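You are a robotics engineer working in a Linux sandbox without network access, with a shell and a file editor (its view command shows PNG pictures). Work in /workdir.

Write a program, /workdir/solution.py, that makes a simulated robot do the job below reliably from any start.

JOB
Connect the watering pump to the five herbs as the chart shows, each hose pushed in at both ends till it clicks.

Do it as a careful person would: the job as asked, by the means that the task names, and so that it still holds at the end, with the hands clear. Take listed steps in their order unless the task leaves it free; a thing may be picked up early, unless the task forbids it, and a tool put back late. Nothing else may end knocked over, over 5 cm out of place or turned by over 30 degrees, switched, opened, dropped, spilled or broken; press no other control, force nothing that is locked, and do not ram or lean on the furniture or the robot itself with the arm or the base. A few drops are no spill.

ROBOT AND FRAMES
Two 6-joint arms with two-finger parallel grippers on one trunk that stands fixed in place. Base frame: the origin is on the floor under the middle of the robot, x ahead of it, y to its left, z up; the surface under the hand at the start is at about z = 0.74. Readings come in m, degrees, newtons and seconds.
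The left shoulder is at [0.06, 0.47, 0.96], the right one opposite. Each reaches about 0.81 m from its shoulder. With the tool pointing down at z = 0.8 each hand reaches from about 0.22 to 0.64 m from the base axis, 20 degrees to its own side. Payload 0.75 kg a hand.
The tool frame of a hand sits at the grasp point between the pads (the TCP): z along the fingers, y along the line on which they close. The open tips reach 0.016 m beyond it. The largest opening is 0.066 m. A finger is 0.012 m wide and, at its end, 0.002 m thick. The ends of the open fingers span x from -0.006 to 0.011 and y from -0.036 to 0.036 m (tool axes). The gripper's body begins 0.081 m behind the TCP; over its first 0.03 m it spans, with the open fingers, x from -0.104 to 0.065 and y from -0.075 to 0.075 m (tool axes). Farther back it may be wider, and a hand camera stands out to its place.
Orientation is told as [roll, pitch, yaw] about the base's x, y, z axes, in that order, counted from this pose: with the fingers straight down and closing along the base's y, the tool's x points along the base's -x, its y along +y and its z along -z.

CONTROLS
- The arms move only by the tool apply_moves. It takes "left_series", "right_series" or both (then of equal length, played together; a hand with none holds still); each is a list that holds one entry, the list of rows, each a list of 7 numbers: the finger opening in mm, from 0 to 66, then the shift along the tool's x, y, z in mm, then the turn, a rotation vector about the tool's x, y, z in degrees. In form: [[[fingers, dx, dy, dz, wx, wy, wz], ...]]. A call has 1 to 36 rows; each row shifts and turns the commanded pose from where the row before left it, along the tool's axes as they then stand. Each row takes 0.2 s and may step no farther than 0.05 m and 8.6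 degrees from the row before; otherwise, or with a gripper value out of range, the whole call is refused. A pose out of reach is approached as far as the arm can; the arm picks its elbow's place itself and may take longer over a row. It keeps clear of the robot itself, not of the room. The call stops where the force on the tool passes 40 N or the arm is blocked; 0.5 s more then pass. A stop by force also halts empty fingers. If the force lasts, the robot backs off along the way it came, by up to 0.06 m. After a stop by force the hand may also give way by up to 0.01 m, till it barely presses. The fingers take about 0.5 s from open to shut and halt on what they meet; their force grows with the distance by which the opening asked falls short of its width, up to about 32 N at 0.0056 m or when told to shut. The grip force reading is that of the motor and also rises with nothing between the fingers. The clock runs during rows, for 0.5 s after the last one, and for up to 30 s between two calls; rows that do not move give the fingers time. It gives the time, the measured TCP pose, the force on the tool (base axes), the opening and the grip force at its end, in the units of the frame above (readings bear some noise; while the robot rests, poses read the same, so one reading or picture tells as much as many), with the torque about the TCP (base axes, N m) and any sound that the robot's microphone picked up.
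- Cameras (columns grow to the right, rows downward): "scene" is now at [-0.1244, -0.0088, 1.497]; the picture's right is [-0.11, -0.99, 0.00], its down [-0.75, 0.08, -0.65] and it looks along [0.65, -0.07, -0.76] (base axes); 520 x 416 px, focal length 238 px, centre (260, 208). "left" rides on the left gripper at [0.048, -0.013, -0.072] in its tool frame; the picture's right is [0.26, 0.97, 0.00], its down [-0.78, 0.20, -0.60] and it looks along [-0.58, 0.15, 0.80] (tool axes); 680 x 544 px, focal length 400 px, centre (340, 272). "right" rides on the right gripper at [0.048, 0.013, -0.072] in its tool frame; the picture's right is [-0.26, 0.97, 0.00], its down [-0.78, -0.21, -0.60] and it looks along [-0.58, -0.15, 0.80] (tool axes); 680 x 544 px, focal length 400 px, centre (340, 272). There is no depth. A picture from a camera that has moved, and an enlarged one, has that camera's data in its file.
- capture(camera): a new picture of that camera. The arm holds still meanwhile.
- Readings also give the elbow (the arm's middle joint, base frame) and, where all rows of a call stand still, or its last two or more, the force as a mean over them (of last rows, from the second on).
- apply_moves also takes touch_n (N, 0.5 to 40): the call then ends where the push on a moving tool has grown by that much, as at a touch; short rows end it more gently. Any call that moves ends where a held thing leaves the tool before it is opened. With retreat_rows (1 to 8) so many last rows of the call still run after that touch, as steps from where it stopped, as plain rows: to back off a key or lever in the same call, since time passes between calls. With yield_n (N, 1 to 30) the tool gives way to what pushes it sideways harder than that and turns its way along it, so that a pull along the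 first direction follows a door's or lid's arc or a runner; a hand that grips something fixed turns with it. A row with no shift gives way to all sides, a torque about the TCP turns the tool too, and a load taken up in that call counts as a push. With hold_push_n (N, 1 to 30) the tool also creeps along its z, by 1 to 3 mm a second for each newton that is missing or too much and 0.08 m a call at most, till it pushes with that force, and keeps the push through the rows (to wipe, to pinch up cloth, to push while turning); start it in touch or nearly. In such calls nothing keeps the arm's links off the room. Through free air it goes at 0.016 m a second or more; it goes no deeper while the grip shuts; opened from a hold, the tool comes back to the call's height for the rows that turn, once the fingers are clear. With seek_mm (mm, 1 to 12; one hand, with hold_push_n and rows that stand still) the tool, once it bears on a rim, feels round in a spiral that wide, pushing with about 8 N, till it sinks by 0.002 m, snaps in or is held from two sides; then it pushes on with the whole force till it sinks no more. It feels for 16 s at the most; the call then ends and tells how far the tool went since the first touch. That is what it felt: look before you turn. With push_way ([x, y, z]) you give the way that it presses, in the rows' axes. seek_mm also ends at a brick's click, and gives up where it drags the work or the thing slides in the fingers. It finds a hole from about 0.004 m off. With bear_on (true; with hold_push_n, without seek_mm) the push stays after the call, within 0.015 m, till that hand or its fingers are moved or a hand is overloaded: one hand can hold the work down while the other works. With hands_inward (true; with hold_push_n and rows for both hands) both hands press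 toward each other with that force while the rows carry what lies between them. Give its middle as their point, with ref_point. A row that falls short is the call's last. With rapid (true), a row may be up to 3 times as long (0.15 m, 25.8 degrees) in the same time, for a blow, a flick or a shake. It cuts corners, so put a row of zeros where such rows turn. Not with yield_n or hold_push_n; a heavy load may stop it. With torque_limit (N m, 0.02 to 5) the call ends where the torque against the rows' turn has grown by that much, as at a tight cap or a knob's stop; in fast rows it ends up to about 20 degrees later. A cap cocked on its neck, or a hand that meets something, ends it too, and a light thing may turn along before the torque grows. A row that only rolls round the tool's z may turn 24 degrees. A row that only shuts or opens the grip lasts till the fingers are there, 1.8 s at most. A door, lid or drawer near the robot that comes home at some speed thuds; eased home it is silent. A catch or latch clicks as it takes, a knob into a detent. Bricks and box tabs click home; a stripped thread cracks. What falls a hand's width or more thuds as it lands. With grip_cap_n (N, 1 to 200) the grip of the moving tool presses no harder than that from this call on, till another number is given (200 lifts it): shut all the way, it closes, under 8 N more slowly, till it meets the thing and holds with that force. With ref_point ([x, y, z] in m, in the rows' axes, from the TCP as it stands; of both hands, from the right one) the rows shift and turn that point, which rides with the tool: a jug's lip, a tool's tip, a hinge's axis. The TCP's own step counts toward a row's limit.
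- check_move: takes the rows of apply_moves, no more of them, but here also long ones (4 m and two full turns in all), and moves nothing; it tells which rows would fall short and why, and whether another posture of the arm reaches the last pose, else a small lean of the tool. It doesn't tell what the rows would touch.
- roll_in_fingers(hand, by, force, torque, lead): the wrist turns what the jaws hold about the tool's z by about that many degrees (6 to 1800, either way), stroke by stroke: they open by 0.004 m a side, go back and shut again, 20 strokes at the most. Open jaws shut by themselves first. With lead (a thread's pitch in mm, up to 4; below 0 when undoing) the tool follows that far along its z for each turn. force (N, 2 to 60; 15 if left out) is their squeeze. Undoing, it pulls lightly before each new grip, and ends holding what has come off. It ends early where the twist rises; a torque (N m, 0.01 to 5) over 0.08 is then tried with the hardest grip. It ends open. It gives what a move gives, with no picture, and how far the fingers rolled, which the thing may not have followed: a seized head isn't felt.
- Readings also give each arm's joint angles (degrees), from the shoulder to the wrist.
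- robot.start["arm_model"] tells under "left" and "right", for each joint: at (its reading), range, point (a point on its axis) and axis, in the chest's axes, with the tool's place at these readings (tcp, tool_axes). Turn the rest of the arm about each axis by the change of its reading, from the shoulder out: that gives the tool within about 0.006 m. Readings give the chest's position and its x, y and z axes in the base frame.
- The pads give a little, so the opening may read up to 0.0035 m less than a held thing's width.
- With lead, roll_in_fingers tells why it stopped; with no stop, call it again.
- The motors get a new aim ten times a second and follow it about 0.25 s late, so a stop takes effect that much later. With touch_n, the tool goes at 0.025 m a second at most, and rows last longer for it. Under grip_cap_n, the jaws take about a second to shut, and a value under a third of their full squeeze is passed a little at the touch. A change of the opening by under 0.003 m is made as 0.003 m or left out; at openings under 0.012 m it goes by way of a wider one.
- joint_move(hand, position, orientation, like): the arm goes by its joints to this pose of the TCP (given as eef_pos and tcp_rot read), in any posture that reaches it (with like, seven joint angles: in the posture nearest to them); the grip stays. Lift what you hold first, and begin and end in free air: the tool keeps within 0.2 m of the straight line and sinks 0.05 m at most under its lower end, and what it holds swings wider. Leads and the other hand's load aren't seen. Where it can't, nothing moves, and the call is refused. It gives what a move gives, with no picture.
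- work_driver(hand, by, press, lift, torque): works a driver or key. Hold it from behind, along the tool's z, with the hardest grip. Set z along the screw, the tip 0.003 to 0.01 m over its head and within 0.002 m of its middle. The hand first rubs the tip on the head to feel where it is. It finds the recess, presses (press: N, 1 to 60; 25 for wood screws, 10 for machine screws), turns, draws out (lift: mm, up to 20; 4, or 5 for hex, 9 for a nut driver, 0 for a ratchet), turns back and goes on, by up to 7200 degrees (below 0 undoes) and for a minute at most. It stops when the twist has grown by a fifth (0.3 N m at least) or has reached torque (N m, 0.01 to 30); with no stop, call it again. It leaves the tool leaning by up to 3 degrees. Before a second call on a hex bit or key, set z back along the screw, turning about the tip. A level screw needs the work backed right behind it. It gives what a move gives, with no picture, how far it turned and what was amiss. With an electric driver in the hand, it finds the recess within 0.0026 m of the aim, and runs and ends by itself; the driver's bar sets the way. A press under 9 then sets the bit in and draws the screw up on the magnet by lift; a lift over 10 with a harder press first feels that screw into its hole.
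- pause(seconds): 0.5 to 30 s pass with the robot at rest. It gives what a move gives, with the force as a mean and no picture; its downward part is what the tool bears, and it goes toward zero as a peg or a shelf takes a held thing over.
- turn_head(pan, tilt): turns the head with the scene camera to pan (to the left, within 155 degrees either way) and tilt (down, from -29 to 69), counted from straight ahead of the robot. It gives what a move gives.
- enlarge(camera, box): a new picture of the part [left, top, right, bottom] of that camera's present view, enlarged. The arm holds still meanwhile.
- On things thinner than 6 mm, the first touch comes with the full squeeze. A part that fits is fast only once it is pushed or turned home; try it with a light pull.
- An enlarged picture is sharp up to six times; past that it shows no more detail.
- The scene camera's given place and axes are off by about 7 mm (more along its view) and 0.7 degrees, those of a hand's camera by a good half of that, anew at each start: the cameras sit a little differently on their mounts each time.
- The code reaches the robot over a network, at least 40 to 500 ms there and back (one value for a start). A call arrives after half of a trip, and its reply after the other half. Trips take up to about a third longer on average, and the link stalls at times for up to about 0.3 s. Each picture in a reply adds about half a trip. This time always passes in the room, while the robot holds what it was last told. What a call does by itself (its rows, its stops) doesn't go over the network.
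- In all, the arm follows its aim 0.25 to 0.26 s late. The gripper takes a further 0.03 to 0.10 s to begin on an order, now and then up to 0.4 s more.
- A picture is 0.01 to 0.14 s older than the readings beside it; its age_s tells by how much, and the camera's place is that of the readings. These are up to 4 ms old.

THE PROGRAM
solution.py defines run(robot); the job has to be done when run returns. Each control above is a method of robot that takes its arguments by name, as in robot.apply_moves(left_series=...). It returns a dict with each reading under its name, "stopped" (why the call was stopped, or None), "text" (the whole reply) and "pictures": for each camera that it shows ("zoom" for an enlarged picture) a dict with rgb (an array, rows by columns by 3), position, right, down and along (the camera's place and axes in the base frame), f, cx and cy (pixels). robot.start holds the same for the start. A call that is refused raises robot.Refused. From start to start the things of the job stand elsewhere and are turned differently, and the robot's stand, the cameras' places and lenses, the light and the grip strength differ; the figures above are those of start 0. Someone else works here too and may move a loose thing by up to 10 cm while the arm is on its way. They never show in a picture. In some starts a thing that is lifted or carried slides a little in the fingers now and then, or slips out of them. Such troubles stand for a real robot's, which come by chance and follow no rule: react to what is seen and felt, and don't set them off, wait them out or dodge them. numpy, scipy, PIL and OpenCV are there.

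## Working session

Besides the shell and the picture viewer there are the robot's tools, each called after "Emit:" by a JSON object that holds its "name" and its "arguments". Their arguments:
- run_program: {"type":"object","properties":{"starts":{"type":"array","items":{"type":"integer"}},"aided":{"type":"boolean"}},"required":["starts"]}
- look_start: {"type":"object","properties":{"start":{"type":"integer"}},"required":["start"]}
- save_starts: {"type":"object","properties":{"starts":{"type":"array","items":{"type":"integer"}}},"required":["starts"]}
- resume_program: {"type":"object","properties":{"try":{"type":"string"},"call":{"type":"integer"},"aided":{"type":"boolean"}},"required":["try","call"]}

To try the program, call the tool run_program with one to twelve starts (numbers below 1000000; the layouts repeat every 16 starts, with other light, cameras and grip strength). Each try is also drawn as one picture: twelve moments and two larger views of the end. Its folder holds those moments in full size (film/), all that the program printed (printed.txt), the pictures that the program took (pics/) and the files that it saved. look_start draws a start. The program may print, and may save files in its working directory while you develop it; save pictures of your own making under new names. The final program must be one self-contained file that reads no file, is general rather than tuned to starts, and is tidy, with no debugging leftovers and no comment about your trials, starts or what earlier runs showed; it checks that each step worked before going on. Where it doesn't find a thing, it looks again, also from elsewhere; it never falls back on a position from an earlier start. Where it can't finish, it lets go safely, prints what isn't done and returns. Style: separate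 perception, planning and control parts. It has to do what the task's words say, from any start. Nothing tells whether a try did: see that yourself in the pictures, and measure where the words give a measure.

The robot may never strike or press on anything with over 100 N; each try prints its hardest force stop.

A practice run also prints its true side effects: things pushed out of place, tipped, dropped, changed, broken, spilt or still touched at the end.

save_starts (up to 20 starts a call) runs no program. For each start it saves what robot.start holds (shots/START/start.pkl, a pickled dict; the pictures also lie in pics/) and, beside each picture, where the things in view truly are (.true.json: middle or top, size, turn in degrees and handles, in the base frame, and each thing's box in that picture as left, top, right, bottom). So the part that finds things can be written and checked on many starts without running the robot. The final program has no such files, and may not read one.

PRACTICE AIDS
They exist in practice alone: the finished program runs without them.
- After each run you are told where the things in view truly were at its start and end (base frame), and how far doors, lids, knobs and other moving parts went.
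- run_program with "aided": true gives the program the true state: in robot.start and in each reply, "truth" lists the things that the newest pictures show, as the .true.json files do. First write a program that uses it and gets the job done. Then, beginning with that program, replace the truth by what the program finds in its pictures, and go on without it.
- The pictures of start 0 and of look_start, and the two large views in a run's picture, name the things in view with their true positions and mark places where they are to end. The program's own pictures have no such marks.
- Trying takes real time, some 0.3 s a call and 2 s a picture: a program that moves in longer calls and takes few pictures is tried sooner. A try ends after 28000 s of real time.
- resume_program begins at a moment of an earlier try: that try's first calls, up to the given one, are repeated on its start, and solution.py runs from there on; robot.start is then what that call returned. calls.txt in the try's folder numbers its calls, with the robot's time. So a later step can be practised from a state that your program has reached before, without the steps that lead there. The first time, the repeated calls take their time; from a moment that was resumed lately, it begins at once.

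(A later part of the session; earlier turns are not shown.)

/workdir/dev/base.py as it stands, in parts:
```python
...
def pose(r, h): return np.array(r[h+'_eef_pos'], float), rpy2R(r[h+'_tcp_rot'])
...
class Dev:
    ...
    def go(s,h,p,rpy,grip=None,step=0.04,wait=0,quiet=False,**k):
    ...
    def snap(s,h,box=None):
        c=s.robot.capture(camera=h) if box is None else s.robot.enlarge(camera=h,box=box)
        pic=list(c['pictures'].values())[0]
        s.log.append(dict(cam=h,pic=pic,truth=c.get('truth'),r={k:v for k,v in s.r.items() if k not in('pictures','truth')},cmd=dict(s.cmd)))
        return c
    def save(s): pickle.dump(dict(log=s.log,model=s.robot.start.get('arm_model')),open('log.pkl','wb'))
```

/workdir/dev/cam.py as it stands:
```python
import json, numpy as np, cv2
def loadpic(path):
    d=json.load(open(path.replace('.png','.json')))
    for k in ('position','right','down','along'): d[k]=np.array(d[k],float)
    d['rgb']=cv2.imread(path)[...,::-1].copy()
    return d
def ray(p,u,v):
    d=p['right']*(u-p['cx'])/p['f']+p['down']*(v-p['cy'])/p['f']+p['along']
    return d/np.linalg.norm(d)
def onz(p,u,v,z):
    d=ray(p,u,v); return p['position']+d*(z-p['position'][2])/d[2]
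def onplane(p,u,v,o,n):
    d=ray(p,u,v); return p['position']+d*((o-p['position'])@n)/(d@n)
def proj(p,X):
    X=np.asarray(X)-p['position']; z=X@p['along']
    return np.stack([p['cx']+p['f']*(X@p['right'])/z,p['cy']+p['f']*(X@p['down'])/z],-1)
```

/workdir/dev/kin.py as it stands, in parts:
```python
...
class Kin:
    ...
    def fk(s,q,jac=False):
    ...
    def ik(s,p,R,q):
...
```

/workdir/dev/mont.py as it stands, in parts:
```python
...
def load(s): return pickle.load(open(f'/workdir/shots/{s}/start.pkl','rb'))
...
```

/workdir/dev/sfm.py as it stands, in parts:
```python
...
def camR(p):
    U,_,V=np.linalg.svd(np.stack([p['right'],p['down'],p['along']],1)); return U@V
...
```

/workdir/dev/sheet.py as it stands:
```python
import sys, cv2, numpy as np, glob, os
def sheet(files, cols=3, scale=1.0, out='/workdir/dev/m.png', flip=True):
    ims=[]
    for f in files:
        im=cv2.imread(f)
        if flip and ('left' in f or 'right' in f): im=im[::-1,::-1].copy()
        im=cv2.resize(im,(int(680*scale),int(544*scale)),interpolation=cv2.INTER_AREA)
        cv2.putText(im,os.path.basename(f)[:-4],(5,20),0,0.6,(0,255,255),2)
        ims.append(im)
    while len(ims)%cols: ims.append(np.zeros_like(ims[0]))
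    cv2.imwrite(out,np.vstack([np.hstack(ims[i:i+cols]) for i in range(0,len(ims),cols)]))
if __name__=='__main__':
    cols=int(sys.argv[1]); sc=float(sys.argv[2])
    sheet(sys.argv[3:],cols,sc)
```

```bash
cd /workdir; cat > dev/errfit2.py <<'E'
import sys,pickle; sys.path.insert(0,'/workdir/dev')
from kin import *; from base import *; from sfm import camR
from scipy.optimize import least_squares
np.set_printoptions(precision=2,suppress=True,linewidth=200)
D=pickle.load(open(sys.argv[1]+'/log.pkl','rb')); S=pickle.load(open(sys.argv[1]+'/sfm.pkl','rb'))
cnt=np.bincount(S['ci'][S['e']<1.5],minlength=len(S['Cs']))
obs=[]; Ks={h:Kin(D['model'][h]) for h in ('left','right')}
for i,e in enumerate(D['log']):
    h=e['cam']; K=Ks[h]
    if cnt[i]<90: continue
    q=np.radians(np.array(e['r'][h+'_joint angles'])[J]); p,R=pose(e['r'],h); qm=K.ik(p,R,q)
    _,_,Jm,P=K.fk(qm,True); A=Jm[3:].T
    def tq(j,c): return A[j]@np.cross(c-P[j],[0,0,-1])
    cg=P[4]*.5+p*.5
    G=np.array([tq(j,cg)*1.0+ (tq(j,(P[2]+P[4])/2)*0.7 if j<=2 else 0)+(tq(j,(P[1]+P[2])/2)*0.7 if j<=1 else 0) for j in range(6)])*9.8
    obs.append((h,qm,G,R.T@(e['pic']['position']-p),R.T@camR(e['pic']),S['Cs'][i],S['Rs'][i]))
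def res(x,use):
    W=Rot.from_rotvec(x[:3]).as_matrix(); out=[]
    for h,q,G,t,Rm,C,Rc in obs:
        y=x[7:].reshape(2,-1)[int(h=='right')]*use
        p,R=Ks[h].fk(q+y[:6]+y[12:18]*G+y[18:24]*(q-Ks[h].at))
        c=p+R@(t+y[6:9]); Rr=R@Rot.from_rotvec(y[9:12]).as_matrix()@Rm
        Cw=(1+x[6])*W@(C-[.35,0,.74])+[.35,0,.74]+x[3:6]
        out.append(np.r_[(c-Cw)*1000,Rot.from_matrix(Rr@(W@Rc).T).as_rotvec()*300])
    return np.array(out)
for name,use in (('off+mount',[1]*12+[0]*12),('+sag',[1]*18+[0]*6),('+scale',[1]*24)):
    use=np.array(use)
    s=least_squares(lambda x:np.r_[res(x,use).ravel(),x*10],np.zeros(7+48))
    r=res(s.x,use); print(name,'rms mm',r[:,:3].std(0),'deg',np.degrees(r[:,3:].std(0)/300),'world',np.degrees(s.x[:3]),s.x[3:7]*1000)
    for y in s.x[7:].reshape(2,-1): print('  off',np.degrees(y[:6]),'t',y[6:9]*1000,'r',np.degrees(y[9:12]),'sag',np.degrees(y[12:18]),'scale%',y[18:]*100)
    if name=='+sag':
        x=s.x; W=Rot.from_rotvec(x[:3]).as_matrix(); f=lambda C:(1+x[6])*(C-[.35,0,.74])@W.T+[.35,0,.74]+x[3:6]
        X=f(S['X']); m=(abs(X[:,2]-0.74)<0.015)&(X[:,0]>0.2)&(X[:,0]<0.46)
        for _ in range(5):
            c=np.linalg.lstsq(np.c_[X[m,:2]-[.35,0],np.ones(m.sum())],X[m,2],rcond=None)[0]; d=X[:,2]-np.c_[X[:,:2]-[.35,0],np.ones(len(X))]@c; m=m&(abs(d)<3*d[m].std())
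        print('  table',c*1000); pickle.dump(dict(Cs=f(S['Cs']),Rs=W@S['Rs'],X=X,cnt=cnt),open(sys.argv[1]+'/true.pkl','wb'))
print(np.array([o[2] for o in obs]).min(0),np.array([o[2] for o in obs]).max(0))
E
time python3 dev/errfit2.py runs/004_start0 | cut -c1-250
```

```text
off+mount rms mm [0.23 0.28 0.23] deg [0.08 0.06 0.03] world [-0.8   0.77 -0.14] [-1.59  6.28 -1.96 -9.  ]
  off [-0.4   0.22  0.04 -0.96  1.35  2.11] t [ 0.26 -2.79  6.04] r [ 0.34 -0.2  -1.45] sag [ 0.  0. -0.  0.  0.  0.] scale% [ 0. -0. -0.  0. -0.  0.]
  off [ 0.99  0.41 -0.12 -0.59 -2.4   2.61] t [ 2.17  5.9  -5.17] r [-0.27 -0.34  2.81] sag [0. 0. 0. 0. 0. 0.] scale% [0. 0. 0. 0. 0. 0.]
+sag rms mm [0.21 0.23 0.22] deg [0.06 0.06 0.04] world [-0.82  0.79 -0.21] [-1.79  5.78 -2.17 -8.87]
  off [-0.38  0.36  0.17 -0.99  1.32  1.91] t [ 0.33 -2.83  6.23] r [ 0.31 -0.19 -1.59] sag [ 0.   -0.01 -0.06  0.39 -0.1  -0.06] scale% [ 0. -0.  0.  0.  0.  0.]
  off [ 1.    0.24  0.08 -0.55 -2.4   2.78] t [ 2.12  5.85 -5.11] r [-0.28 -0.36  2.71] sag [ 0.    0.02 -0.02 -0.22  0.3  -0.03] scale% [0. 0. 0. 0. 0. 0.]
  table [ -4.04   2.73 737.31]
+scale rms mm [0.19 0.22 0.2 ] deg [0.05 0.05 0.03] world [-0.87  0.81 -0.21] [-2.01  5.42 -2.26 -7.41]
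  off [-0.37  0.52 -0.25 -0.93  1.46  1.79] t [ 0.26 -2.87  6.  ] r [ 0.3  -0.2  -1.72] sag [ 0.   -0.04  0.03  0.93  0.16 -0.03] scale% [ 0.06  0.63  0.47  0.65  0.44 -0.04]
  off [ 0.99 -0.2   0.32 -0.59 -2.35  2.79] t [ 2.21  5.71 -5.3 ] r [-0.28 -0.35  2.67] sag [-0.    0.08 -0.08 -0.62  0.22 -0.02] scale% [ 0.18 -0.45  0.05 -0.55 -0.04  0.05]
[ 0.    3.68  2.54 -0.16 -0.35 -0.  ] [0.   9.12 3.98 0.39 0.32 0.  ]
real	0m13.760s
user	0m14.950s
sys	0m0.098s
```

```bash
cd /workdir; cat > dev/ortho.py <<'E'
import sys,pickle; sys.path.insert(0,'/workdir/dev')
from cam import *
np.set_printoptions(precision=4,suppress=True,linewidth=200)
D=pickle.load(open('runs/004_start0/log.pkl','rb')); T=pickle.load(open('runs/004_start0/true.pkl','rb'))
def tp(i):
    p=dict(D['log'][i]['pic']); R=T['Rs'][i]; p.update(position=T['Cs'][i],right=R[:,0],down=R[:,1],along=R[:,2]); return p
def rect(p,o,a,b,w,h,res):
    g=o+(np.arange(w)[None,:,None]*a+np.arange(h)[:,None,None]*b)*res
    uv=proj(p,g).astype(np.float32)-0.5
    return cv2.remap(p['rgb'],uv[...,0],uv[...,1],cv2.INTER_LINEAR)
if __name__=='__main__':
    X=T['X']
    for name,y0,y1 in (('pump',-.09,.1),('L',.16,.36),('R',-.44,-.14)):
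        m=(X[:,1]>y0)&(X[:,1]<y1)&(X[:,2]>.755)&(X[:,2]<.82)&(abs(X[:,0]-.48)<.02)
        for _ in range(6):
            A=np.c_[X[:,1],X[:,2]-.78,np.ones(len(X))]; c=np.linalg.lstsq(A[m],X[m,0],rcond=None)[0]; d=X[:,0]-A@c; m&=abs(d)<2.2*d[m].std()
        print(name,c,m.sum(),d[m].std())
        if name=='pump': cp=c
    m=(X[:,2]>.85)&(X[:,0]>.6)&(X[:,0]<.8)&(abs(X[:,1])<.17)
    for _ in range(6):
        c=np.linalg.lstsq(A[m],X[m,0],rcond=None)[0]; d=X[:,0]-A@c; m&=abs(d)<2.2*d[m].std()
    print('chart',c,m.sum(),d[m].std(),X[m].min(0),X[m].max(0))
    a=np.array([-cp[0],-1,0]); a/=np.linalg.norm(a); o=np.array([cp[2]+cp[0]*.42,.42,.96])
    ims=[rect(tp(i),o,a,np.array([0,0,-1]),1800,480,0.0005) for i in (1,13,54,66)]
    M=np.vstack(ims); cv2.imwrite('dev/m.png',M[...,::-1])
E
python3 dev/ortho.py
```

```text
pump [-0.0171 -0.0096  0.4804] 41 0.0002946596475011672
L [-0.0138 -0.0226  0.4802] 88 0.0004828283994808515
R [-0.0165  0.0345  0.4787] 96 0.0007633305018923079
chart [0.1366 0.5878 0.7284] 89 0.0005253588954727509 [ 0.7528 -0.1686  0.8501] [0.7989 0.1024 0.929 ]
```

View /workdir/dev/m.png

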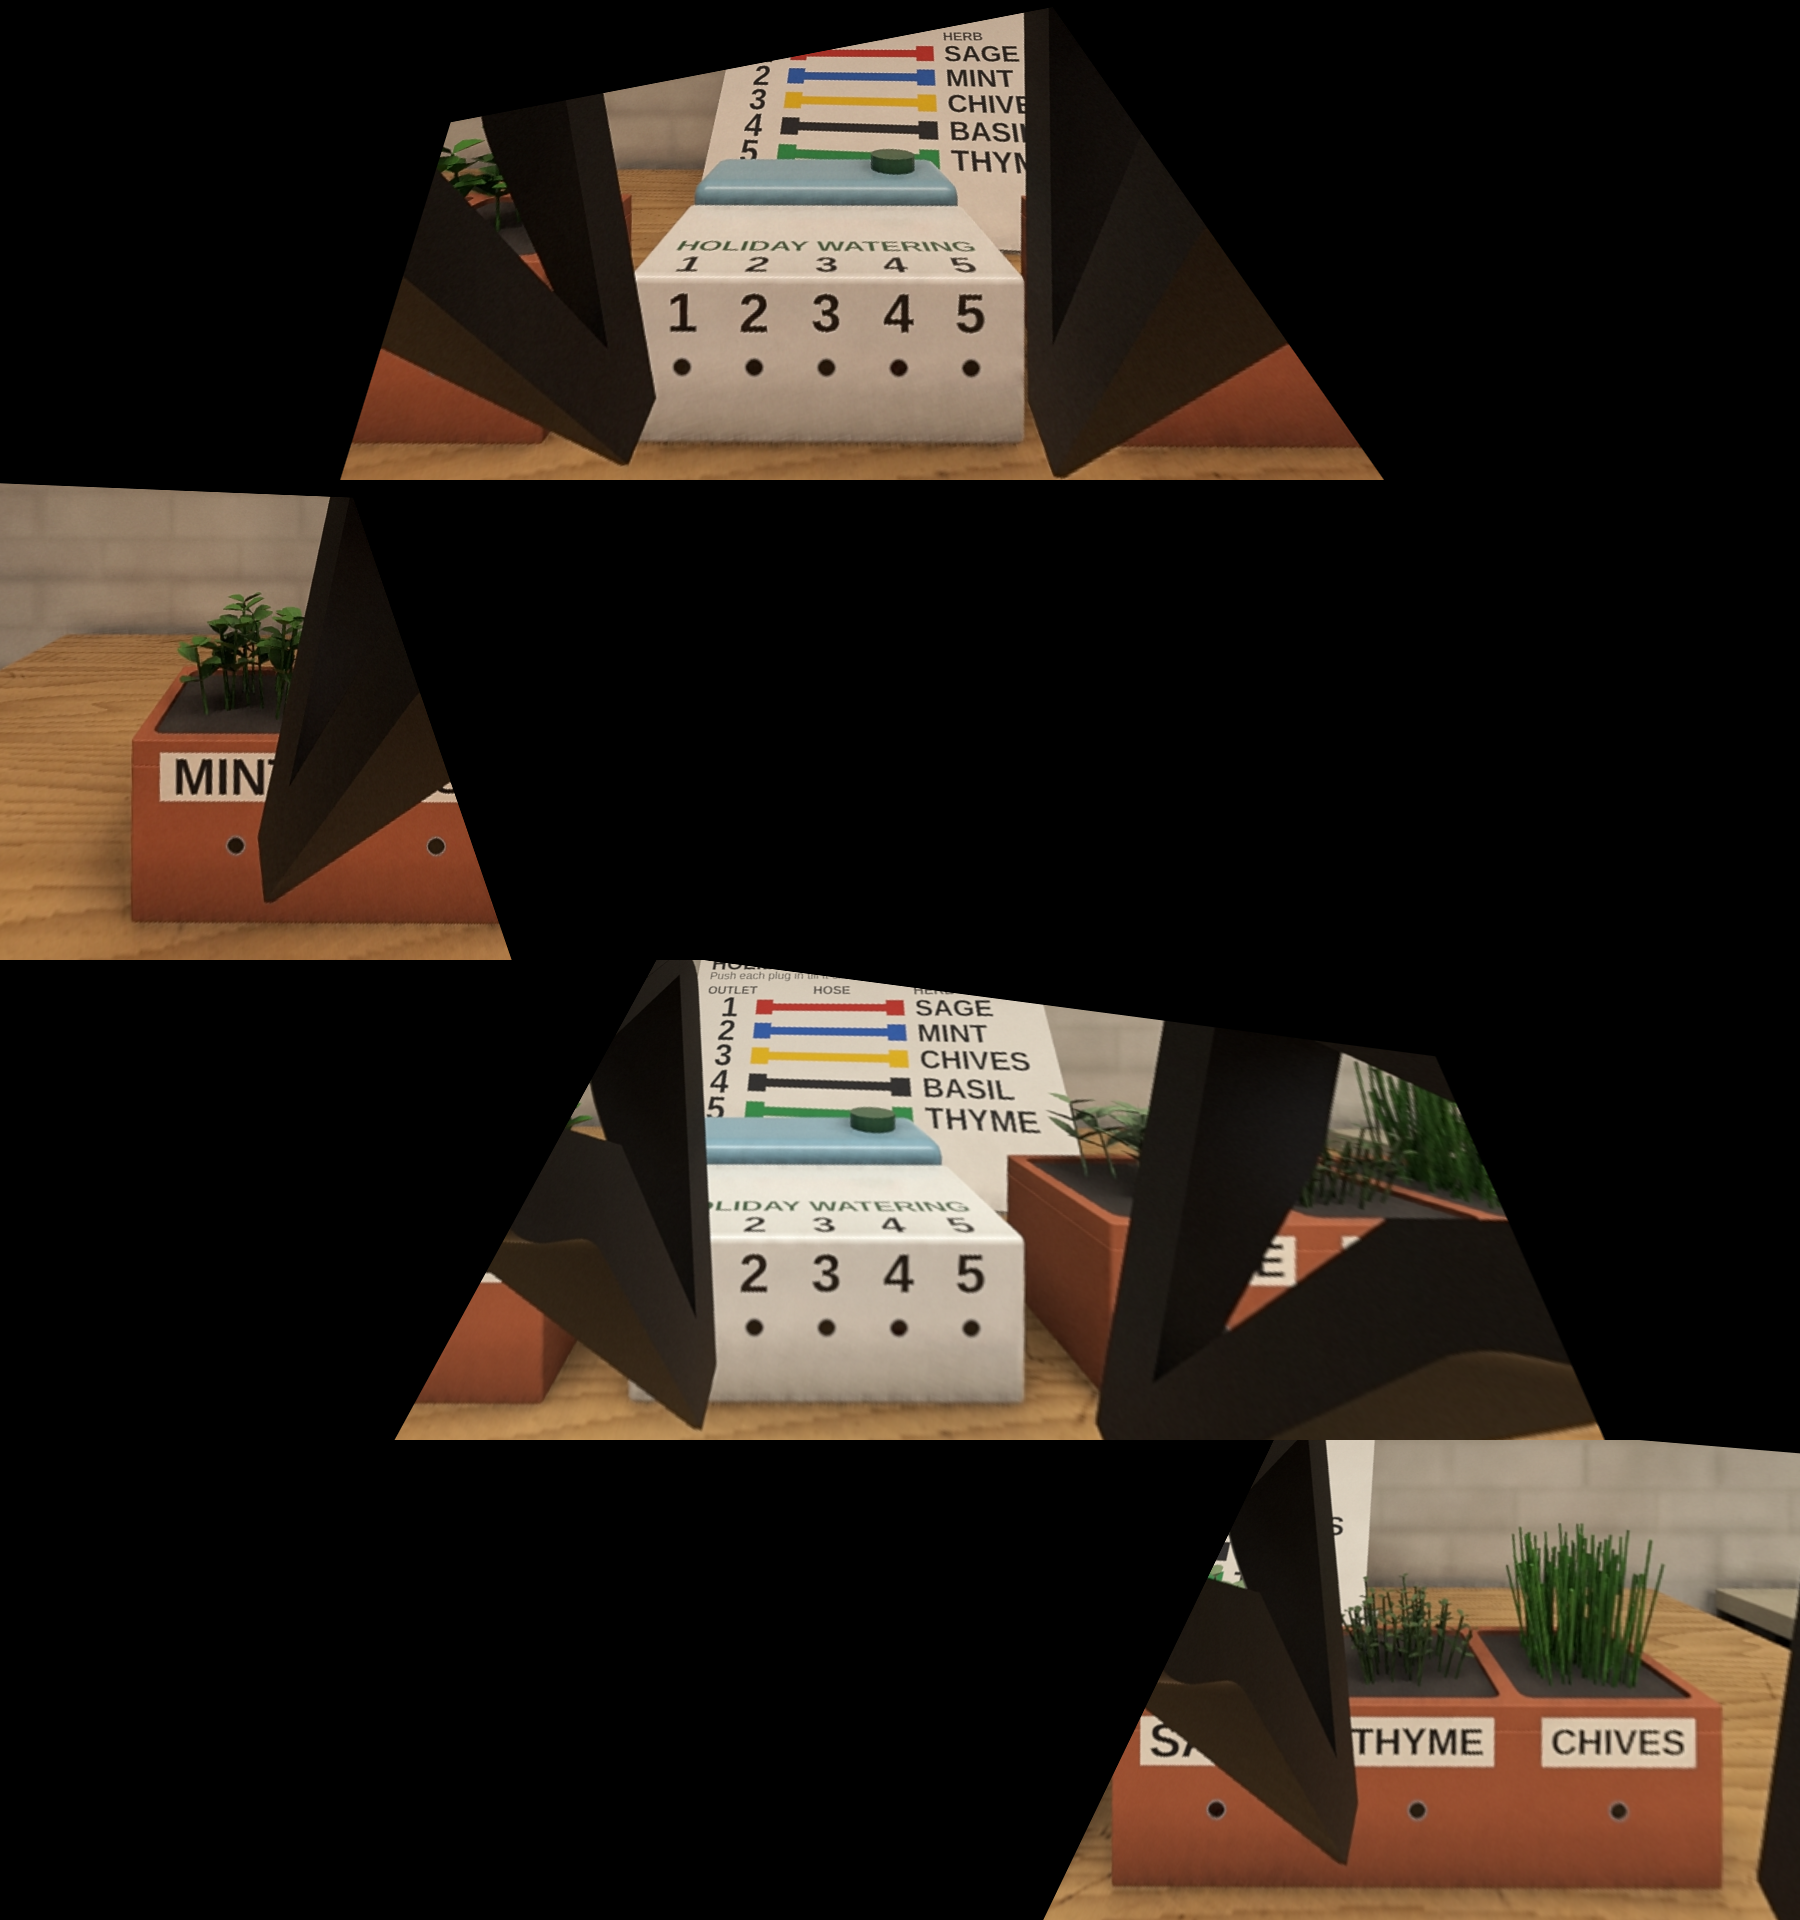

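```bash
cd /workdir; cat > dev/errfit3.py <<'E'
exec(open('/workdir/dev/errfit2.py').read().split("for name,use")[0])
use=np.array([1]*12+[0]*12)
X=S['X']; m=(abs(X[:,2]-0.74)<0.02)&(X[:,0]>0.2)&(X[:,0]<0.46)
for _ in range(5):
    c=np.linalg.lstsq(np.c_[X[m,:2],np.ones(m.sum())],X[m,2],rcond=None)[0]; d=X[:,2]-np.c_[X[:,:2],np.ones(len(X))]@c; m=m&(abs(d)<3*d[m].std())
T=np.array([[x,y,c@[x,y,1]] for x,y in ((.25,.3),(.25,-.3),(.45,0))])
sig=np.r_[[1]*7,np.tile(np.r_[[.035]*6,[.004]*3,[.007]*3,[1]*12],2)]
def tw(x,C): return (1+x[6])*(C-[.35,0,.74])@Rot.from_rotvec(x[:3]).as_matrix().T+[.35,0,.74]+x[3:6]
for wz in (0,1):
    def f(x):
        z=tw(x,T)[:,2]; return np.r_[res(x,use).ravel()/.3,x/sig,(z-z.mean())*1e5,(z.mean()-.74)*1e5*wz]
    s=least_squares(f,np.zeros(55)); r=res(s.x,use); print('rms',r.std(0),tw(s.x,T)[:,2]*1000,s.x[6]*1000)
    for y in s.x[7:].reshape(2,-1): print('  off',np.degrees(y[:6]),'t',y[6:9]*1000,'r',np.degrees(y[9:12]))
x=s.x; W=Rot.from_rotvec(x[:3]).as_matrix()
pickle.dump(dict(Cs=tw(x,S['Cs']),Rs=W@S['Rs'],X=tw(x,X),cnt=cnt),open(sys.argv[1]+'/true.pkl','wb'))
print(repr(x[7:].reshape(2,-1)[:,:12].round(5).tolist()))
E
python3 dev/errfit3.py runs/004_start0; python3 dev/ortho.py
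```

```text
rms [0.3  0.43 0.34 0.4  0.25 0.29] [737.92 737.91 737.9 ] -8.508019393851594
  off [-0.5   0.1  -0.05 -1.01  1.28  3.39] t [ 0.78 -1.88  7.49] r [ 0.32 -0.21 -0.15]
  off [ 0.86  0.55 -0.39 -0.85 -2.22  5.13] t [ 3.06  3.55 -5.68] r [-0.33 -0.34  0.17]
rms [0.35 0.46 0.34 0.41 0.28 0.31] [740.01 739.99 739.98] -8.774112897163985
  off [-0.49  0.03 -0.1  -1.01  1.42  3.48] t [ 0.68 -1.7   6.24] r [ 0.34 -0.2  -0.06]
  off [ 0.88  0.49 -0.46 -0.84 -2.08  5.18] t [ 2.89  3.46 -6.92] r [-0.34 -0.32  0.11]
[[-0.00847, 0.00048, -0.00177, -0.01762, 0.02476, 0.06082, 0.00068, -0.0017, 0.00624, 0.00594, -0.00341, -0.00099], [0.01535, 0.00852, -0.00796, -0.01471, -0.03628, 0.09038, 0.00289, 0.00346, -0.00692, -0.00597, -0.00566, 0.00198]]
pump [-0.0193 -0.0137  0.4824] 40 0.0002984042203628983
L [-0.0147 -0.004   0.4812] 64 0.0004853955566802862
R [-0.0174  0.0398  0.4806] 72 0.0007707690428674254
chart [0.1358 0.5823 0.7278] 101 0.0004784064451894584 [ 0.7481 -0.1693  0.8506] [0.8    0.1035 0.9339]
```

```bash
cd /workdir; cat > dev/errfit4.py <<'E'
exec(open('/workdir/dev/errfit2.py').read().split("def res(")[0])
X=S['X']; m=(abs(X[:,2]-0.74)<0.02)&(X[:,0]>0.2)&(X[:,0]<0.46)
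for _ in range(5):
    c=np.linalg.lstsq(np.c_[X[m,:2],np.ones(m.sum())],X[m,2],rcond=None)[0]; d=X[:,2]-np.c_[X[:,:2],np.ones(len(X))]@c; m=m&(abs(d)<3*d[m].std())
T=np.array([[x,y,c@[x,y,1]] for x,y in ((.25,.3),(.25,-.3),(.45,0))])
def tw(x,C): return (1+x[6])*(C-[.35,0,.74])@Rot.from_rotvec(x[:3]).as_matrix().T+[.35,0,.74]+x[3:6]
N=27
def res(x,use):
    W=Rot.from_rotvec(x[:3]).as_matrix(); out=[]
    for h,q,G,t,Rm,C,Rc in obs:
        y=x[7:].reshape(2,-1)[int(h=='right')]*use; K=Ks[h]
        p,R,_,P=K.fk(q+y[:6]+y[12:18]*G,True)
        p=p+y[24]*(P[2]-P[1])+y[25]*(P[4]-P[2])+y[26]*(p-P[4])*0
        B=Rot.from_rotvec(y[18:21]).as_matrix(); p=B@(p-K.pt[1])+K.pt[1]+y[21:24]; R=B@R
        c=p+R@(t+y[6:9]); Rr=R@Rot.from_rotvec(y[9:12]).as_matrix()@Rm
        out.append(np.r_[(c-tw(x,C))*1000,Rot.from_matrix(Rr@(W@Rc).T).as_rotvec()*300])
    return np.array(out)
sig=np.r_[[1]*7,np.tile(np.r_[[.035]*6,[.004]*3,[.007]*3,[.005]*6,[.02,.02,1e-4],[.005]*3,[.01]*3],2)]
for name,u in (('sag',range(12,18)),('tilt',range(18,21)),('shift',range(21,24)),('links',range(24,27)),('all',range(12,27))):
    use=np.zeros(N); use[:12]=1; use[list(u)]=1
    def f(x):
        z=tw(x,T)[:,2]; return np.r_[res(x,use).ravel()/.3,x/sig,(z-.74)*1e5]
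    s=least_squares(f,np.zeros(7+2*N),max_nfev=8); r=res(s.x,use); print(name,'rms',r.std(0),round(s.cost))
    for y in s.x[7:].reshape(2,-1): print('  off',np.degrees(y[:6]),'t',y[6:9]*1000,'r',np.degrees(y[9:12]),'x',y[list(u)]*1000)
E
python3 dev/errfit4.py runs/004_start0
```

```text
sag rms [0.29 0.37 0.31 0.27 0.31 0.28] 321
  off [-0.34  0.06  0.15 -1.05  1.44  3.45] t [ 0.73 -1.64  6.17] r [ 0.33 -0.18 -0.07] x [-0.   -0.03 -1.5   3.21 -0.85 -0.03]
  off [ 0.98 -0.3   0.27 -0.8  -2.09  5.49] t [ 2.91  3.47 -6.4 ] r [-0.33 -0.35  0.09] x [ 0.    1.1  -1.56 -6.42  6.44  0.05]
tilt rms [0.24 0.2  0.18 0.14 0.18 0.11] 119
  off [-0.28 -0.17 -0.28 -1.14  1.5   3.42] t [ 0.78 -1.72  6.43] r [ 0.36 -0.22 -0.04] x [2.6 5.3 0. ]
  off [ 0.93  0.53  0.17 -0.32 -2.41  5.32] t [ 2.52  3.38 -7.22] r [-0.27 -0.3   0.17] x [ -0.4  -12.11   0.  ]
shift rms [0.26 0.37 0.29 0.41 0.24 0.26] 334
  off [-0.51 -0.06  0.03 -1.    1.39  3.34] t [ 0.56 -1.56  5.6 ] r [ 0.36 -0.21 -0.16] x [ 0.5  -0.56 -0.72]
  off [ 0.82  0.58 -0.31 -0.85 -2.33  5.1 ] t [ 3.2   3.57 -4.69] r [-0.31 -0.36  0.22] x [-0.5   0.56  3.56]
links rms [0.3  0.43 0.26 0.41 0.26 0.28] 371
  off [-0.46 -0.08  0.08 -1.    1.37  3.39] t [ 0.76 -1.52  6.17] r [ 0.35 -0.21 -0.13] x [ 2.95  4.1  -0.  ]
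  off [ 0.82  0.51 -0.38 -0.84 -2.17  5.16] t [ 3.02  3.48 -6.5 ] r [-0.33 -0.34  0.15] x [ 2.67 -3.86  0.  ]
all rms [0.14 0.14 0.16 0.1  0.13 0.08] 65
  off [-0.29 -0.34 -0.12 -1.16  1.47  3.31] t [ 0.68 -1.59  6.11] r [ 0.37 -0.23 -0.13] x [-0.    0.17  0.04 -0.03  0.1  -0.    2.17  5.51  0.    0.43 -0.98 -0.19 -1.12  0.68  0.  ]
  off [ 0.85  0.65  0.34 -0.39 -2.56  5.26] t [ 2.68  3.36 -6.1 ] r [-0.26 -0.32  0.23] x [  0.     0.04  -0.36   2.13   0.98  -0.     1.55 -12.5    0.    -0.43   0.98   1.74  -0.92  -0.93   0.  ]
```

```bash
cd /workdir; python3 - <<'E'
import sys,pickle; sys.path.insert(0,'dev')
from kin import *; from base import *
np.set_printoptions(precision=2,suppress=True,linewidth=200)
D=pickle.load(open('runs/004_start0/log.pkl','rb'))
import cv2
img=np.full((600,1800,3),255,np.uint8)
for k,h in enumerate(('left','right')):
    K=Kin(D['model'][h]); L=[];T=[]
    for e in D['log']:
        if e['cam']!=h: continue
        q=np.radians(np.array(e['r'][h+'_joint angles'])[J]); p,R=pose(e['r'],h)
        qm=K.ik(p,R,q); qc=K.ik(*e['cmd'][h],q); Jm=K.fk(qm,True)[2]
        L.append(np.degrees(qc-qm)); T.append(-Jm.T@np.r_[e['r'][h+'_wrist_force'],e['r'][h+'_moment']])
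    L=np.array(L);T=np.array(T)
    for j in range(6):
        c=np.polyfit(L[:,j],T[:,j],1); print(h,j,c,'res',(T[:,j]-np.polyval(c,L[:,j])).std().round(2),'T range',T[:,j].min().round(2),T[:,j].max().round(2),'lag',L[:,j].min().round(2),L[:,j].max().round(2))
        s=130/abs(T[:,j]).max(); cv2.line(img,(300*j,150+300*k),(300*j+300,150+300*k),(200,200,200)); cv2.line(img,(300*j+150,0),(300*j+150,600),(200,200,200))
        for i,(a,b) in enumerate(zip(L[:,j],T[:,j])): cv2.circle(img,(int(300*j+150+a*80),int(150+300*k-b*s)),3,(255,0,0) if i<35 else (0,0,255),-1)
cv2.imwrite('dev/m.png',img)
E
```

```text
left 0 [0.46 0.02] res 0.46 T range -1.15 1.06 lag -0.46 0.62
left 1 [-0.02  0.02] res 0.61 T range -1.1 1.35 lag -1.42 1.17
left 2 [2.26 0.04] res 0.9 T range -2.8 2.57 lag -1.46 1.08
left 3 [-0.04 -0.01] res 0.18 T range -0.48 0.33 lag -1.94 0.37
left 4 [-0.94 -0.08] res 1.14 T range -2.2 1.78 lag -0.75 0.85
left 5 [ 0.05 -0.01] res 0.03 T range -0.09 0.08 lag -0.99 1.35
right 0 [0.13 0.06] res 0.4 T range -0.9 0.85 lag -0.51 1.12
right 1 [ 0.16 -0.09] res 0.72 T range -2.0 1.92 lag -1.61 1.17
right 2 [ 2.34 -0.48] res 1.07 T range -3.07 2.36 lag -0.83 1.45
right 3 [-0.06 -0.03] res 0.2 T range -0.46 0.3 lag -1.39 0.47
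right 4 [-0.32 -0.17] res 1.12 T range -2.5 1.93 lag -0.86 0.8
right 5 [ 0.07 -0.02] res 0.05 T range -0.13 0.1 lag -0.66 1.56
```

View /workdir/dev/m.png

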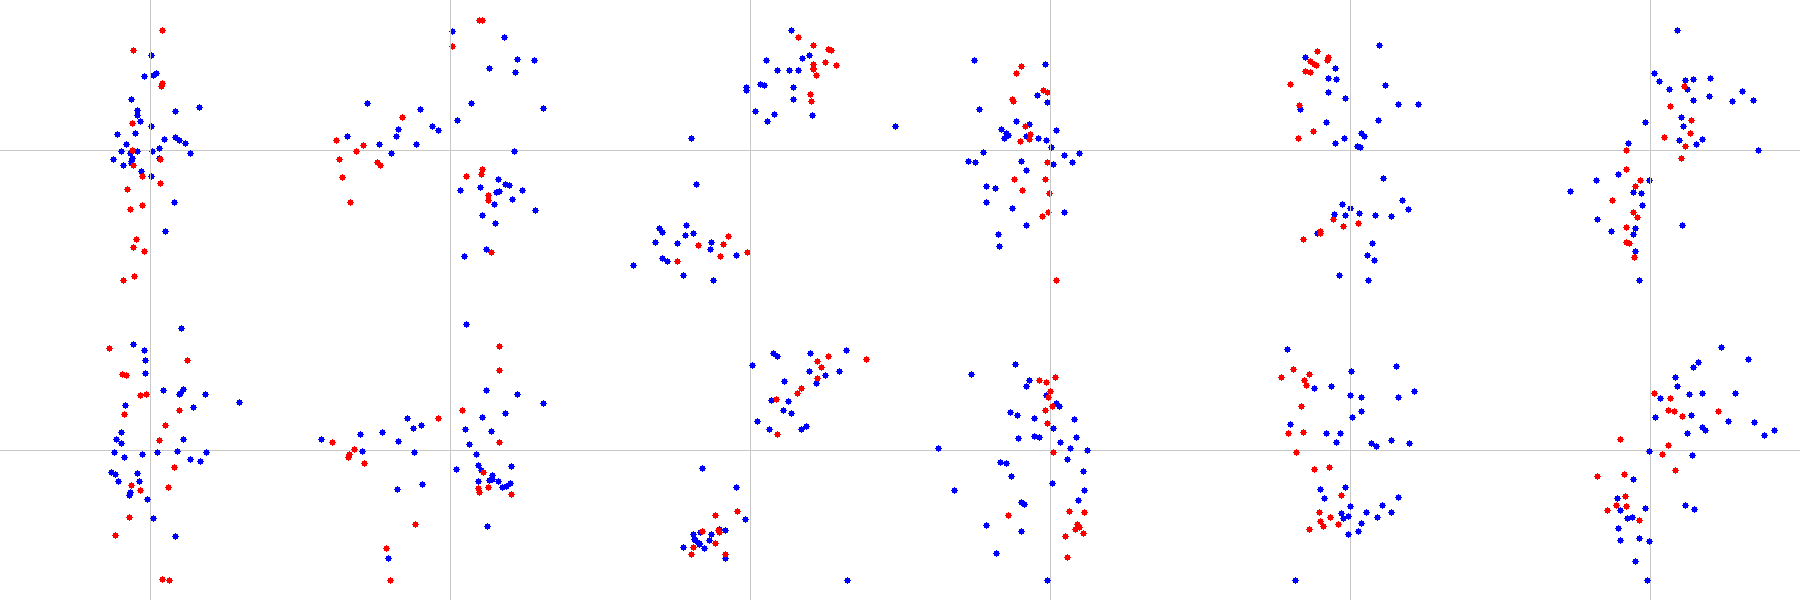

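```bash
cd /workdir; cat dev/base.py dev/kin.py > solution.py; cat >> solution.py <<'E'
def run(robot):
    np.set_printoptions(precision=2,suppress=True,linewidth=200)
    d=Dev(robot); h='left'; K=Kin(robot.start['arm_model'][h])
    def show(tag):
        q=np.radians(np.array(d.r[h+'_joint angles'])[J]); p,R=pose(d.r,h); qm=K.ik(p,R,q); qc=K.ik(*d.cmd[h],q)
        print(tag,d.r['time'],'err',(p-d.cmd[h][0])*1000,'lag',np.degrees(qc-qm),'F',d.r[h+'_wrist_force'])
    d.go('right',[0.3,-0.4,1.0],[0,0,0],quiet=True)
    P=np.array([.38,.05,.80]); 
    d.go(h,P,[0,-25,0],quiet=True); show('arr')
    for i in range(3): d.go(h,P,[0,-25,0],wait=4,quiet=True); show('wait')
    for i in range(8): P=P+[.003,0,0]; d.go(h,P,[0,-25,0],quiet=True); show('x+3')
    for i in range(2): d.go(h,P,[0,-25,0],wait=4,quiet=True); show('wait')
    for i in range(7): P=P+[0,0,.002]; d.go(h,P,[0,-25,0],quiet=True); show('z+2')
    for i in range(9): P=P-[0,0,.002]; d.go(h,P,[0,-25,0],quiet=True); show('z-2')
    for i in range(2): d.go(h,P,[0,-25,0],wait=4,quiet=True); show('wait')
    for hh,sg in (('left',1),('right',-1)):
        d.go(hh,[.3,.3*sg,.88],[0,20,0],quiet=True)
        for g in (66,50,34,20,0):
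            d.go(hh,[.3,.3*sg,.88],[0,20,0],g,wait=3,quiet=True); d.snap(hh)
    d.go('left',[.33,.14,.86],[0,-25,0],30,quiet=True)
    d.go('right',[.33,-.10,.95],[0,-30,90],66,quiet=True); d.snap('right')
    d.save()
E
```

```text
(no output)
```

Emit:
{"name": "run_program", "arguments": {"starts": [0]}}

```text
start 0: the program ran to its end; ended at 76 s after 58 calls; force stops 0; side effects: none; picture: runs/005_start0/film.png
truly, at the start (base frame, m): red hose middle [0.392, 0.049, 0.744]; red plug middle [0.351, 0.32, 0.748], turned 5.0 degrees; red plug middle [0.438, -0.221, 0.748], turned 19.0 degrees; blue hose middle [0.219, 0.039, 0.743]; blue plug middle [0.215, 0.318, 0.748], turned 16.0 degrees; blue plug middle [0.224, -0.239, 0.748], turned 34.0 degrees; yellow hose middle [0.319, -0.089, 0.743]; yellow plug middle [0.305, 0.189, 0.748], turned 18.0 degrees; yellow plug middle [0.333, -0.368, 0.748], turned 26.0 degrees; black hose middle [0.38, -0.028, 0.743]; black plug middle [0.392, 0.248, 0.748], turned 27.0 degrees; black plug middle [0.391, -0.304, 0.748], turned 19.0 degrees; green hose middle [0.252, -0.039, 0.743]; green plug middle [0.259, 0.24, 0.748], turned 17.0 degrees; green plug middle [0.245, -0.317, 0.748], turned 15.0 degrees
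truly, at the end (base frame, m): red hose middle [0.392, 0.049, 0.744]; red plug middle [0.351, 0.32, 0.748], turned 5.0 degrees; red plug middle [0.438, -0.221, 0.748], turned 19.0 degrees; blue hose middle [0.219, 0.039, 0.743]; blue plug middle [0.215, 0.318, 0.748], turned 16.0 degrees; blue plug middle [0.224, -0.239, 0.748], turned 34.0 degrees; yellow hose middle [0.319, -0.089, 0.743]; yellow plug middle [0.305, 0.189, 0.748], turned 18.0 degrees; yellow plug middle [0.333, -0.368, 0.748], turned 26.0 degrees; black hose middle [0.38, -0.028, 0.743]; black plug middle [0.392, 0.248, 0.748], turned 27.0 degrees; black plug middle [0.391, -0.304, 0.748], turned 19.0 degrees; green hose middle [0.252, -0.039, 0.743]; green plug middle [0.259, 0.24, 0.748], turned 17.0 degrees; green plug middle [0.245, -0.317, 0.748], turned 15.0 degrees
-0.25] F [-3.3, 6.3, 1.7]
x+3 12.5 err [-3.4 -0.6 -0.8] lag [-0.31  0.1  -0.32 -0.15  0.06 -0.17] F [-4.6, 7.2, 1.5]
x+3 13.6 err [-3.7 -0.3  0.5] lag [-0.32  0.31 -0.43 -0.19 -0.03 -0.11] F [-4.9, 6.8, 0.9]
x+3 14.6 err [-3.7 -0.4  0.9] lag [-0.36  0.36 -0.46 -0.06 -0.04 -0.23] F [-4.4, 6.0, 1.1]
x+3 15.7 err [-3.8 -0.3  0.9] lag [-0.33  0.37 -0.46 -0.2  -0.06 -0.1 ] F [-4.9, 6.1, 1.1]
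x+3 16.8 err [-2.9 -0.2  0.9] lag [-0.23  0.31 -0.34 -0.24 -0.07  0.03] F [-4.1, 7.0, 1.2]
x+3 17.8 err [-4.   0.2  0.1] lag [-0.34  0.33 -0.56 -0.1  -0.04 -0.23] F [-5.0, 5.3, 0.3]
x+3 18.8 err [-3.5  0.1  0.3] lag [-0.27  0.35 -0.55 -0.15  0.06 -0.12] F [-4.0, 7.0, 0.9]
wait 20.6 err [-3.1 -0.2  0.6] lag [-0.24  0.33 -0.45 -0.21  0.06 -0.11] F [-3.4, 3.9, 2.8]
wait 22.5 err [-2.9 -0.7  0.7] lag [-0.25  0.26 -0.28 -0.26 -0.03 -0.06] F [-3.8, 4.4, 1.3]
z+2 23.5 err [-3.3  0.  -1.6] lag [-0.24  0.05 -0.36 -0.21  0.05 -0.1 ] F [-3.7, 4.7, 0.5]
z+2 24.6 err [-3.2 -0.1 -3.5] lag [-0.24 -0.18 -0.35 -0.11  0.24 -0.24] F [-2.0, 2.3, -0.2]
z+2 25.6 err [-4.   1.3 -5.4] lag [-0.24 -0.38 -0.29 -0.3  -0.15 -0.07] F [-1.9, 4.5, -1.0]
z+2 26.7 err [-4.2  1.7 -7.4] lag [-0.24 -0.61 -0.27 -0.29 -0.15 -0.06] F [-2.2, 3.0, -1.4]
z+2 27.7 err [-3.9  1.3 -8.2] lag [-0.24 -0.8  -0.07 -0.26 -0.22  0.01] F [-1.6, 3.0, -2.2]
z+2 28.8 err [ -4.    1.5 -10. ] lag [-0.23 -1.01 -0.03 -0.29 -0.18 -0.02] F [-0.8, 0.2, -2.4]
z+2 29.8 err [ -4.1   2.1 -11.4] lag [-0.23 -1.12 -0.15 -0.16 -0.08 -0.18] F [-0.4, 0.7, -3.1]
z-2 30.8 err [-3.9  1.6 -9.1] lag [-0.22 -0.91 -0.02 -0.33 -0.27  0.06] F [0.3, -1.3, -0.9]
z-2 31.9 err [-3.6  1.3 -7.2] lag [-0.16 -0.68 -0.04 -0.5  -0.24  0.3 ] F [-0.4, 1.2, -0.8]
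z-2 32.9 err [-3.2  0.1 -4.7] lag [-0.22 -0.5   0.1  -0.44 -0.31  0.32] F [0.3, 0.2, -0.5]
z-2 34.0 err [-2.8 -0.8 -2.4] lag [-0.23 -0.24  0.06 -0.37 -0.16  0.34] F [0.4, 0.3, 0.8]
z-2 35.0 err [-2.5 -1.3 -0.3] lag [-0.22 -0.    0.03 -0.4  -0.12  0.45] F [-1.1, 1.5, 0.4]
z-2 36.1 err [-1.8 -1.5  1.6] lag [-0.16  0.12  0.22 -0.56 -0.36  0.54] F [-1.8, 2.8, 1.9]
z-2 37.2 err [-1.5 -2.4  2.9] lag [-0.17  0.22  0.29 -0.57 -0.29  0.59] F [-1.5, 1.3, 1.6]
z-2 38.2 err [-1.4 -2.5  3.1] lag [-0.21  0.21  0.32 -0.43 -0.34  0.38] F [-1.1, 2.0, 1.2]
z-2 39.2 err [-1.3 -2.8  3.8] lag [-0.19  0.31  0.29 -0.51 -0.25  0.58] F [-0.7, 0.6, 1.6]
wait 41.0 err [-1.2 -2.6  3.6] lag [-0.16  0.31  0.25 -0.49 -0.2   0.57] F [-1.3, 1.2, 3.1]
wait 42.9 err [-1.2 -2.5  3.3] lag [-0.16  0.29  0.22 -0.47 -0.15  0.54] F [-0.8, 0.5, 1.4]
```

```bash
cd /workdir; d=$(ls -d runs/*|tail -1); head -22 $d/printed.txt; python3 dev/sheet.py 4 0.7 $(ls $d/pics/*.png | grep -v 000_)
```

```text
arr 4.8 err [-0.2  2.4 -1. ] lag [ 0.18  0.04 -0.17 -0.42 -0.21  0.31] F [-1.1, 4.8, 2.2]
wait 6.6 err [ 0.1  1.8 -0.9] lag [ 0.19  0.05 -0.2  -0.32  0.02  0.24] F [-2.1, 4.2, 2.1]
wait 8.5 err [ 0.2  1.5 -0.9] lag [ 0.18 -0.   -0.1  -0.34 -0.03  0.27] F [-0.9, 2.8, 0.9]
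wait 10.4 err [ 0.2  1.3 -0.9] lag [ 0.13 -0.02 -0.1  -0.19 -0.01  0.12] F [-1.9, 2.7, 2.4]
x+3 11.5 err [-2.5  0.7 -0.7] lag [-0.16  0.18 -0.44 -0.12  0.09 -0.25] F [-3.3, 6.3, 1.7]
x+3 12.5 err [-3.4 -0.6 -0.8] lag [-0.31  0.1  -0.32 -0.15  0.06 -0.17] F [-4.6, 7.2, 1.5]
x+3 13.6 err [-3.7 -0.3  0.5] lag [-0.32  0.31 -0.43 -0.19 -0.03 -0.11] F [-4.9, 6.8, 0.9]
x+3 14.6 err [-3.7 -0.4  0.9] lag [-0.36  0.36 -0.46 -0.06 -0.04 -0.23] F [-4.4, 6.0, 1.1]
x+3 15.7 err [-3.8 -0.3  0.9] lag [-0.33  0.37 -0.46 -0.2  -0.06 -0.1 ] F [-4.9, 6.1, 1.1]
x+3 16.8 err [-2.9 -0.2  0.9] lag [-0.23  0.31 -0.34 -0.24 -0.07  0.03] F [-4.1, 7.0, 1.2]
x+3 17.8 err [-4.   0.2  0.1] lag [-0.34  0.33 -0.56 -0.1  -0.04 -0.23] F [-5.0, 5.3, 0.3]
x+3 18.8 err [-3.5  0.1  0.3] lag [-0.27  0.35 -0.55 -0.15  0.06 -0.12] F [-4.0, 7.0, 0.9]
wait 20.6 err [-3.1 -0.2  0.6] lag [-0.24  0.33 -0.45 -0.21  0.06 -0.11] F [-3.4, 3.9, 2.8]
wait 22.5 err [-2.9 -0.7  0.7] lag [-0.25  0.26 -0.28 -0.26 -0.03 -0.06] F [-3.8, 4.4, 1.3]
z+2 23.5 err [-3.3  0.  -1.6] lag [-0.24  0.05 -0.36 -0.21  0.05 -0.1 ] F [-3.7, 4.7, 0.5]
z+2 24.6 err [-3.2 -0.1 -3.5] lag [-0.24 -0.18 -0.35 -0.11  0.24 -0.24] F [-2.0, 2.3, -0.2]
z+2 25.6 err [-4.   1.3 -5.4] lag [-0.24 -0.38 -0.29 -0.3  -0.15 -0.07] F [-1.9, 4.5, -1.0]
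z+2 26.7 err [-4.2  1.7 -7.4] lag [-0.24 -0.61 -0.27 -0.29 -0.15 -0.06] F [-2.2, 3.0, -1.4]
z+2 27.7 err [-3.9  1.3 -8.2] lag [-0.24 -0.8  -0.07 -0.26 -0.22  0.01] F [-1.6, 3.0, -2.2]
z+2 28.8 err [ -4.    1.5 -10. ] lag [-0.23 -1.01 -0.03 -0.29 -0.18 -0.02] F [-0.8, 0.2, -2.4]
z+2 29.8 err [ -4.1   2.1 -11.4] lag [-0.23 -1.12 -0.15 -0.16 -0.08 -0.18] F [-0.4, 0.7, -3.1]
z-2 30.8 err [-3.9  1.6 -9.1] lag [-0.22 -0.91 -0.02 -0.33 -0.27  0.06] F [0.3, -1.3, -0.9]
```

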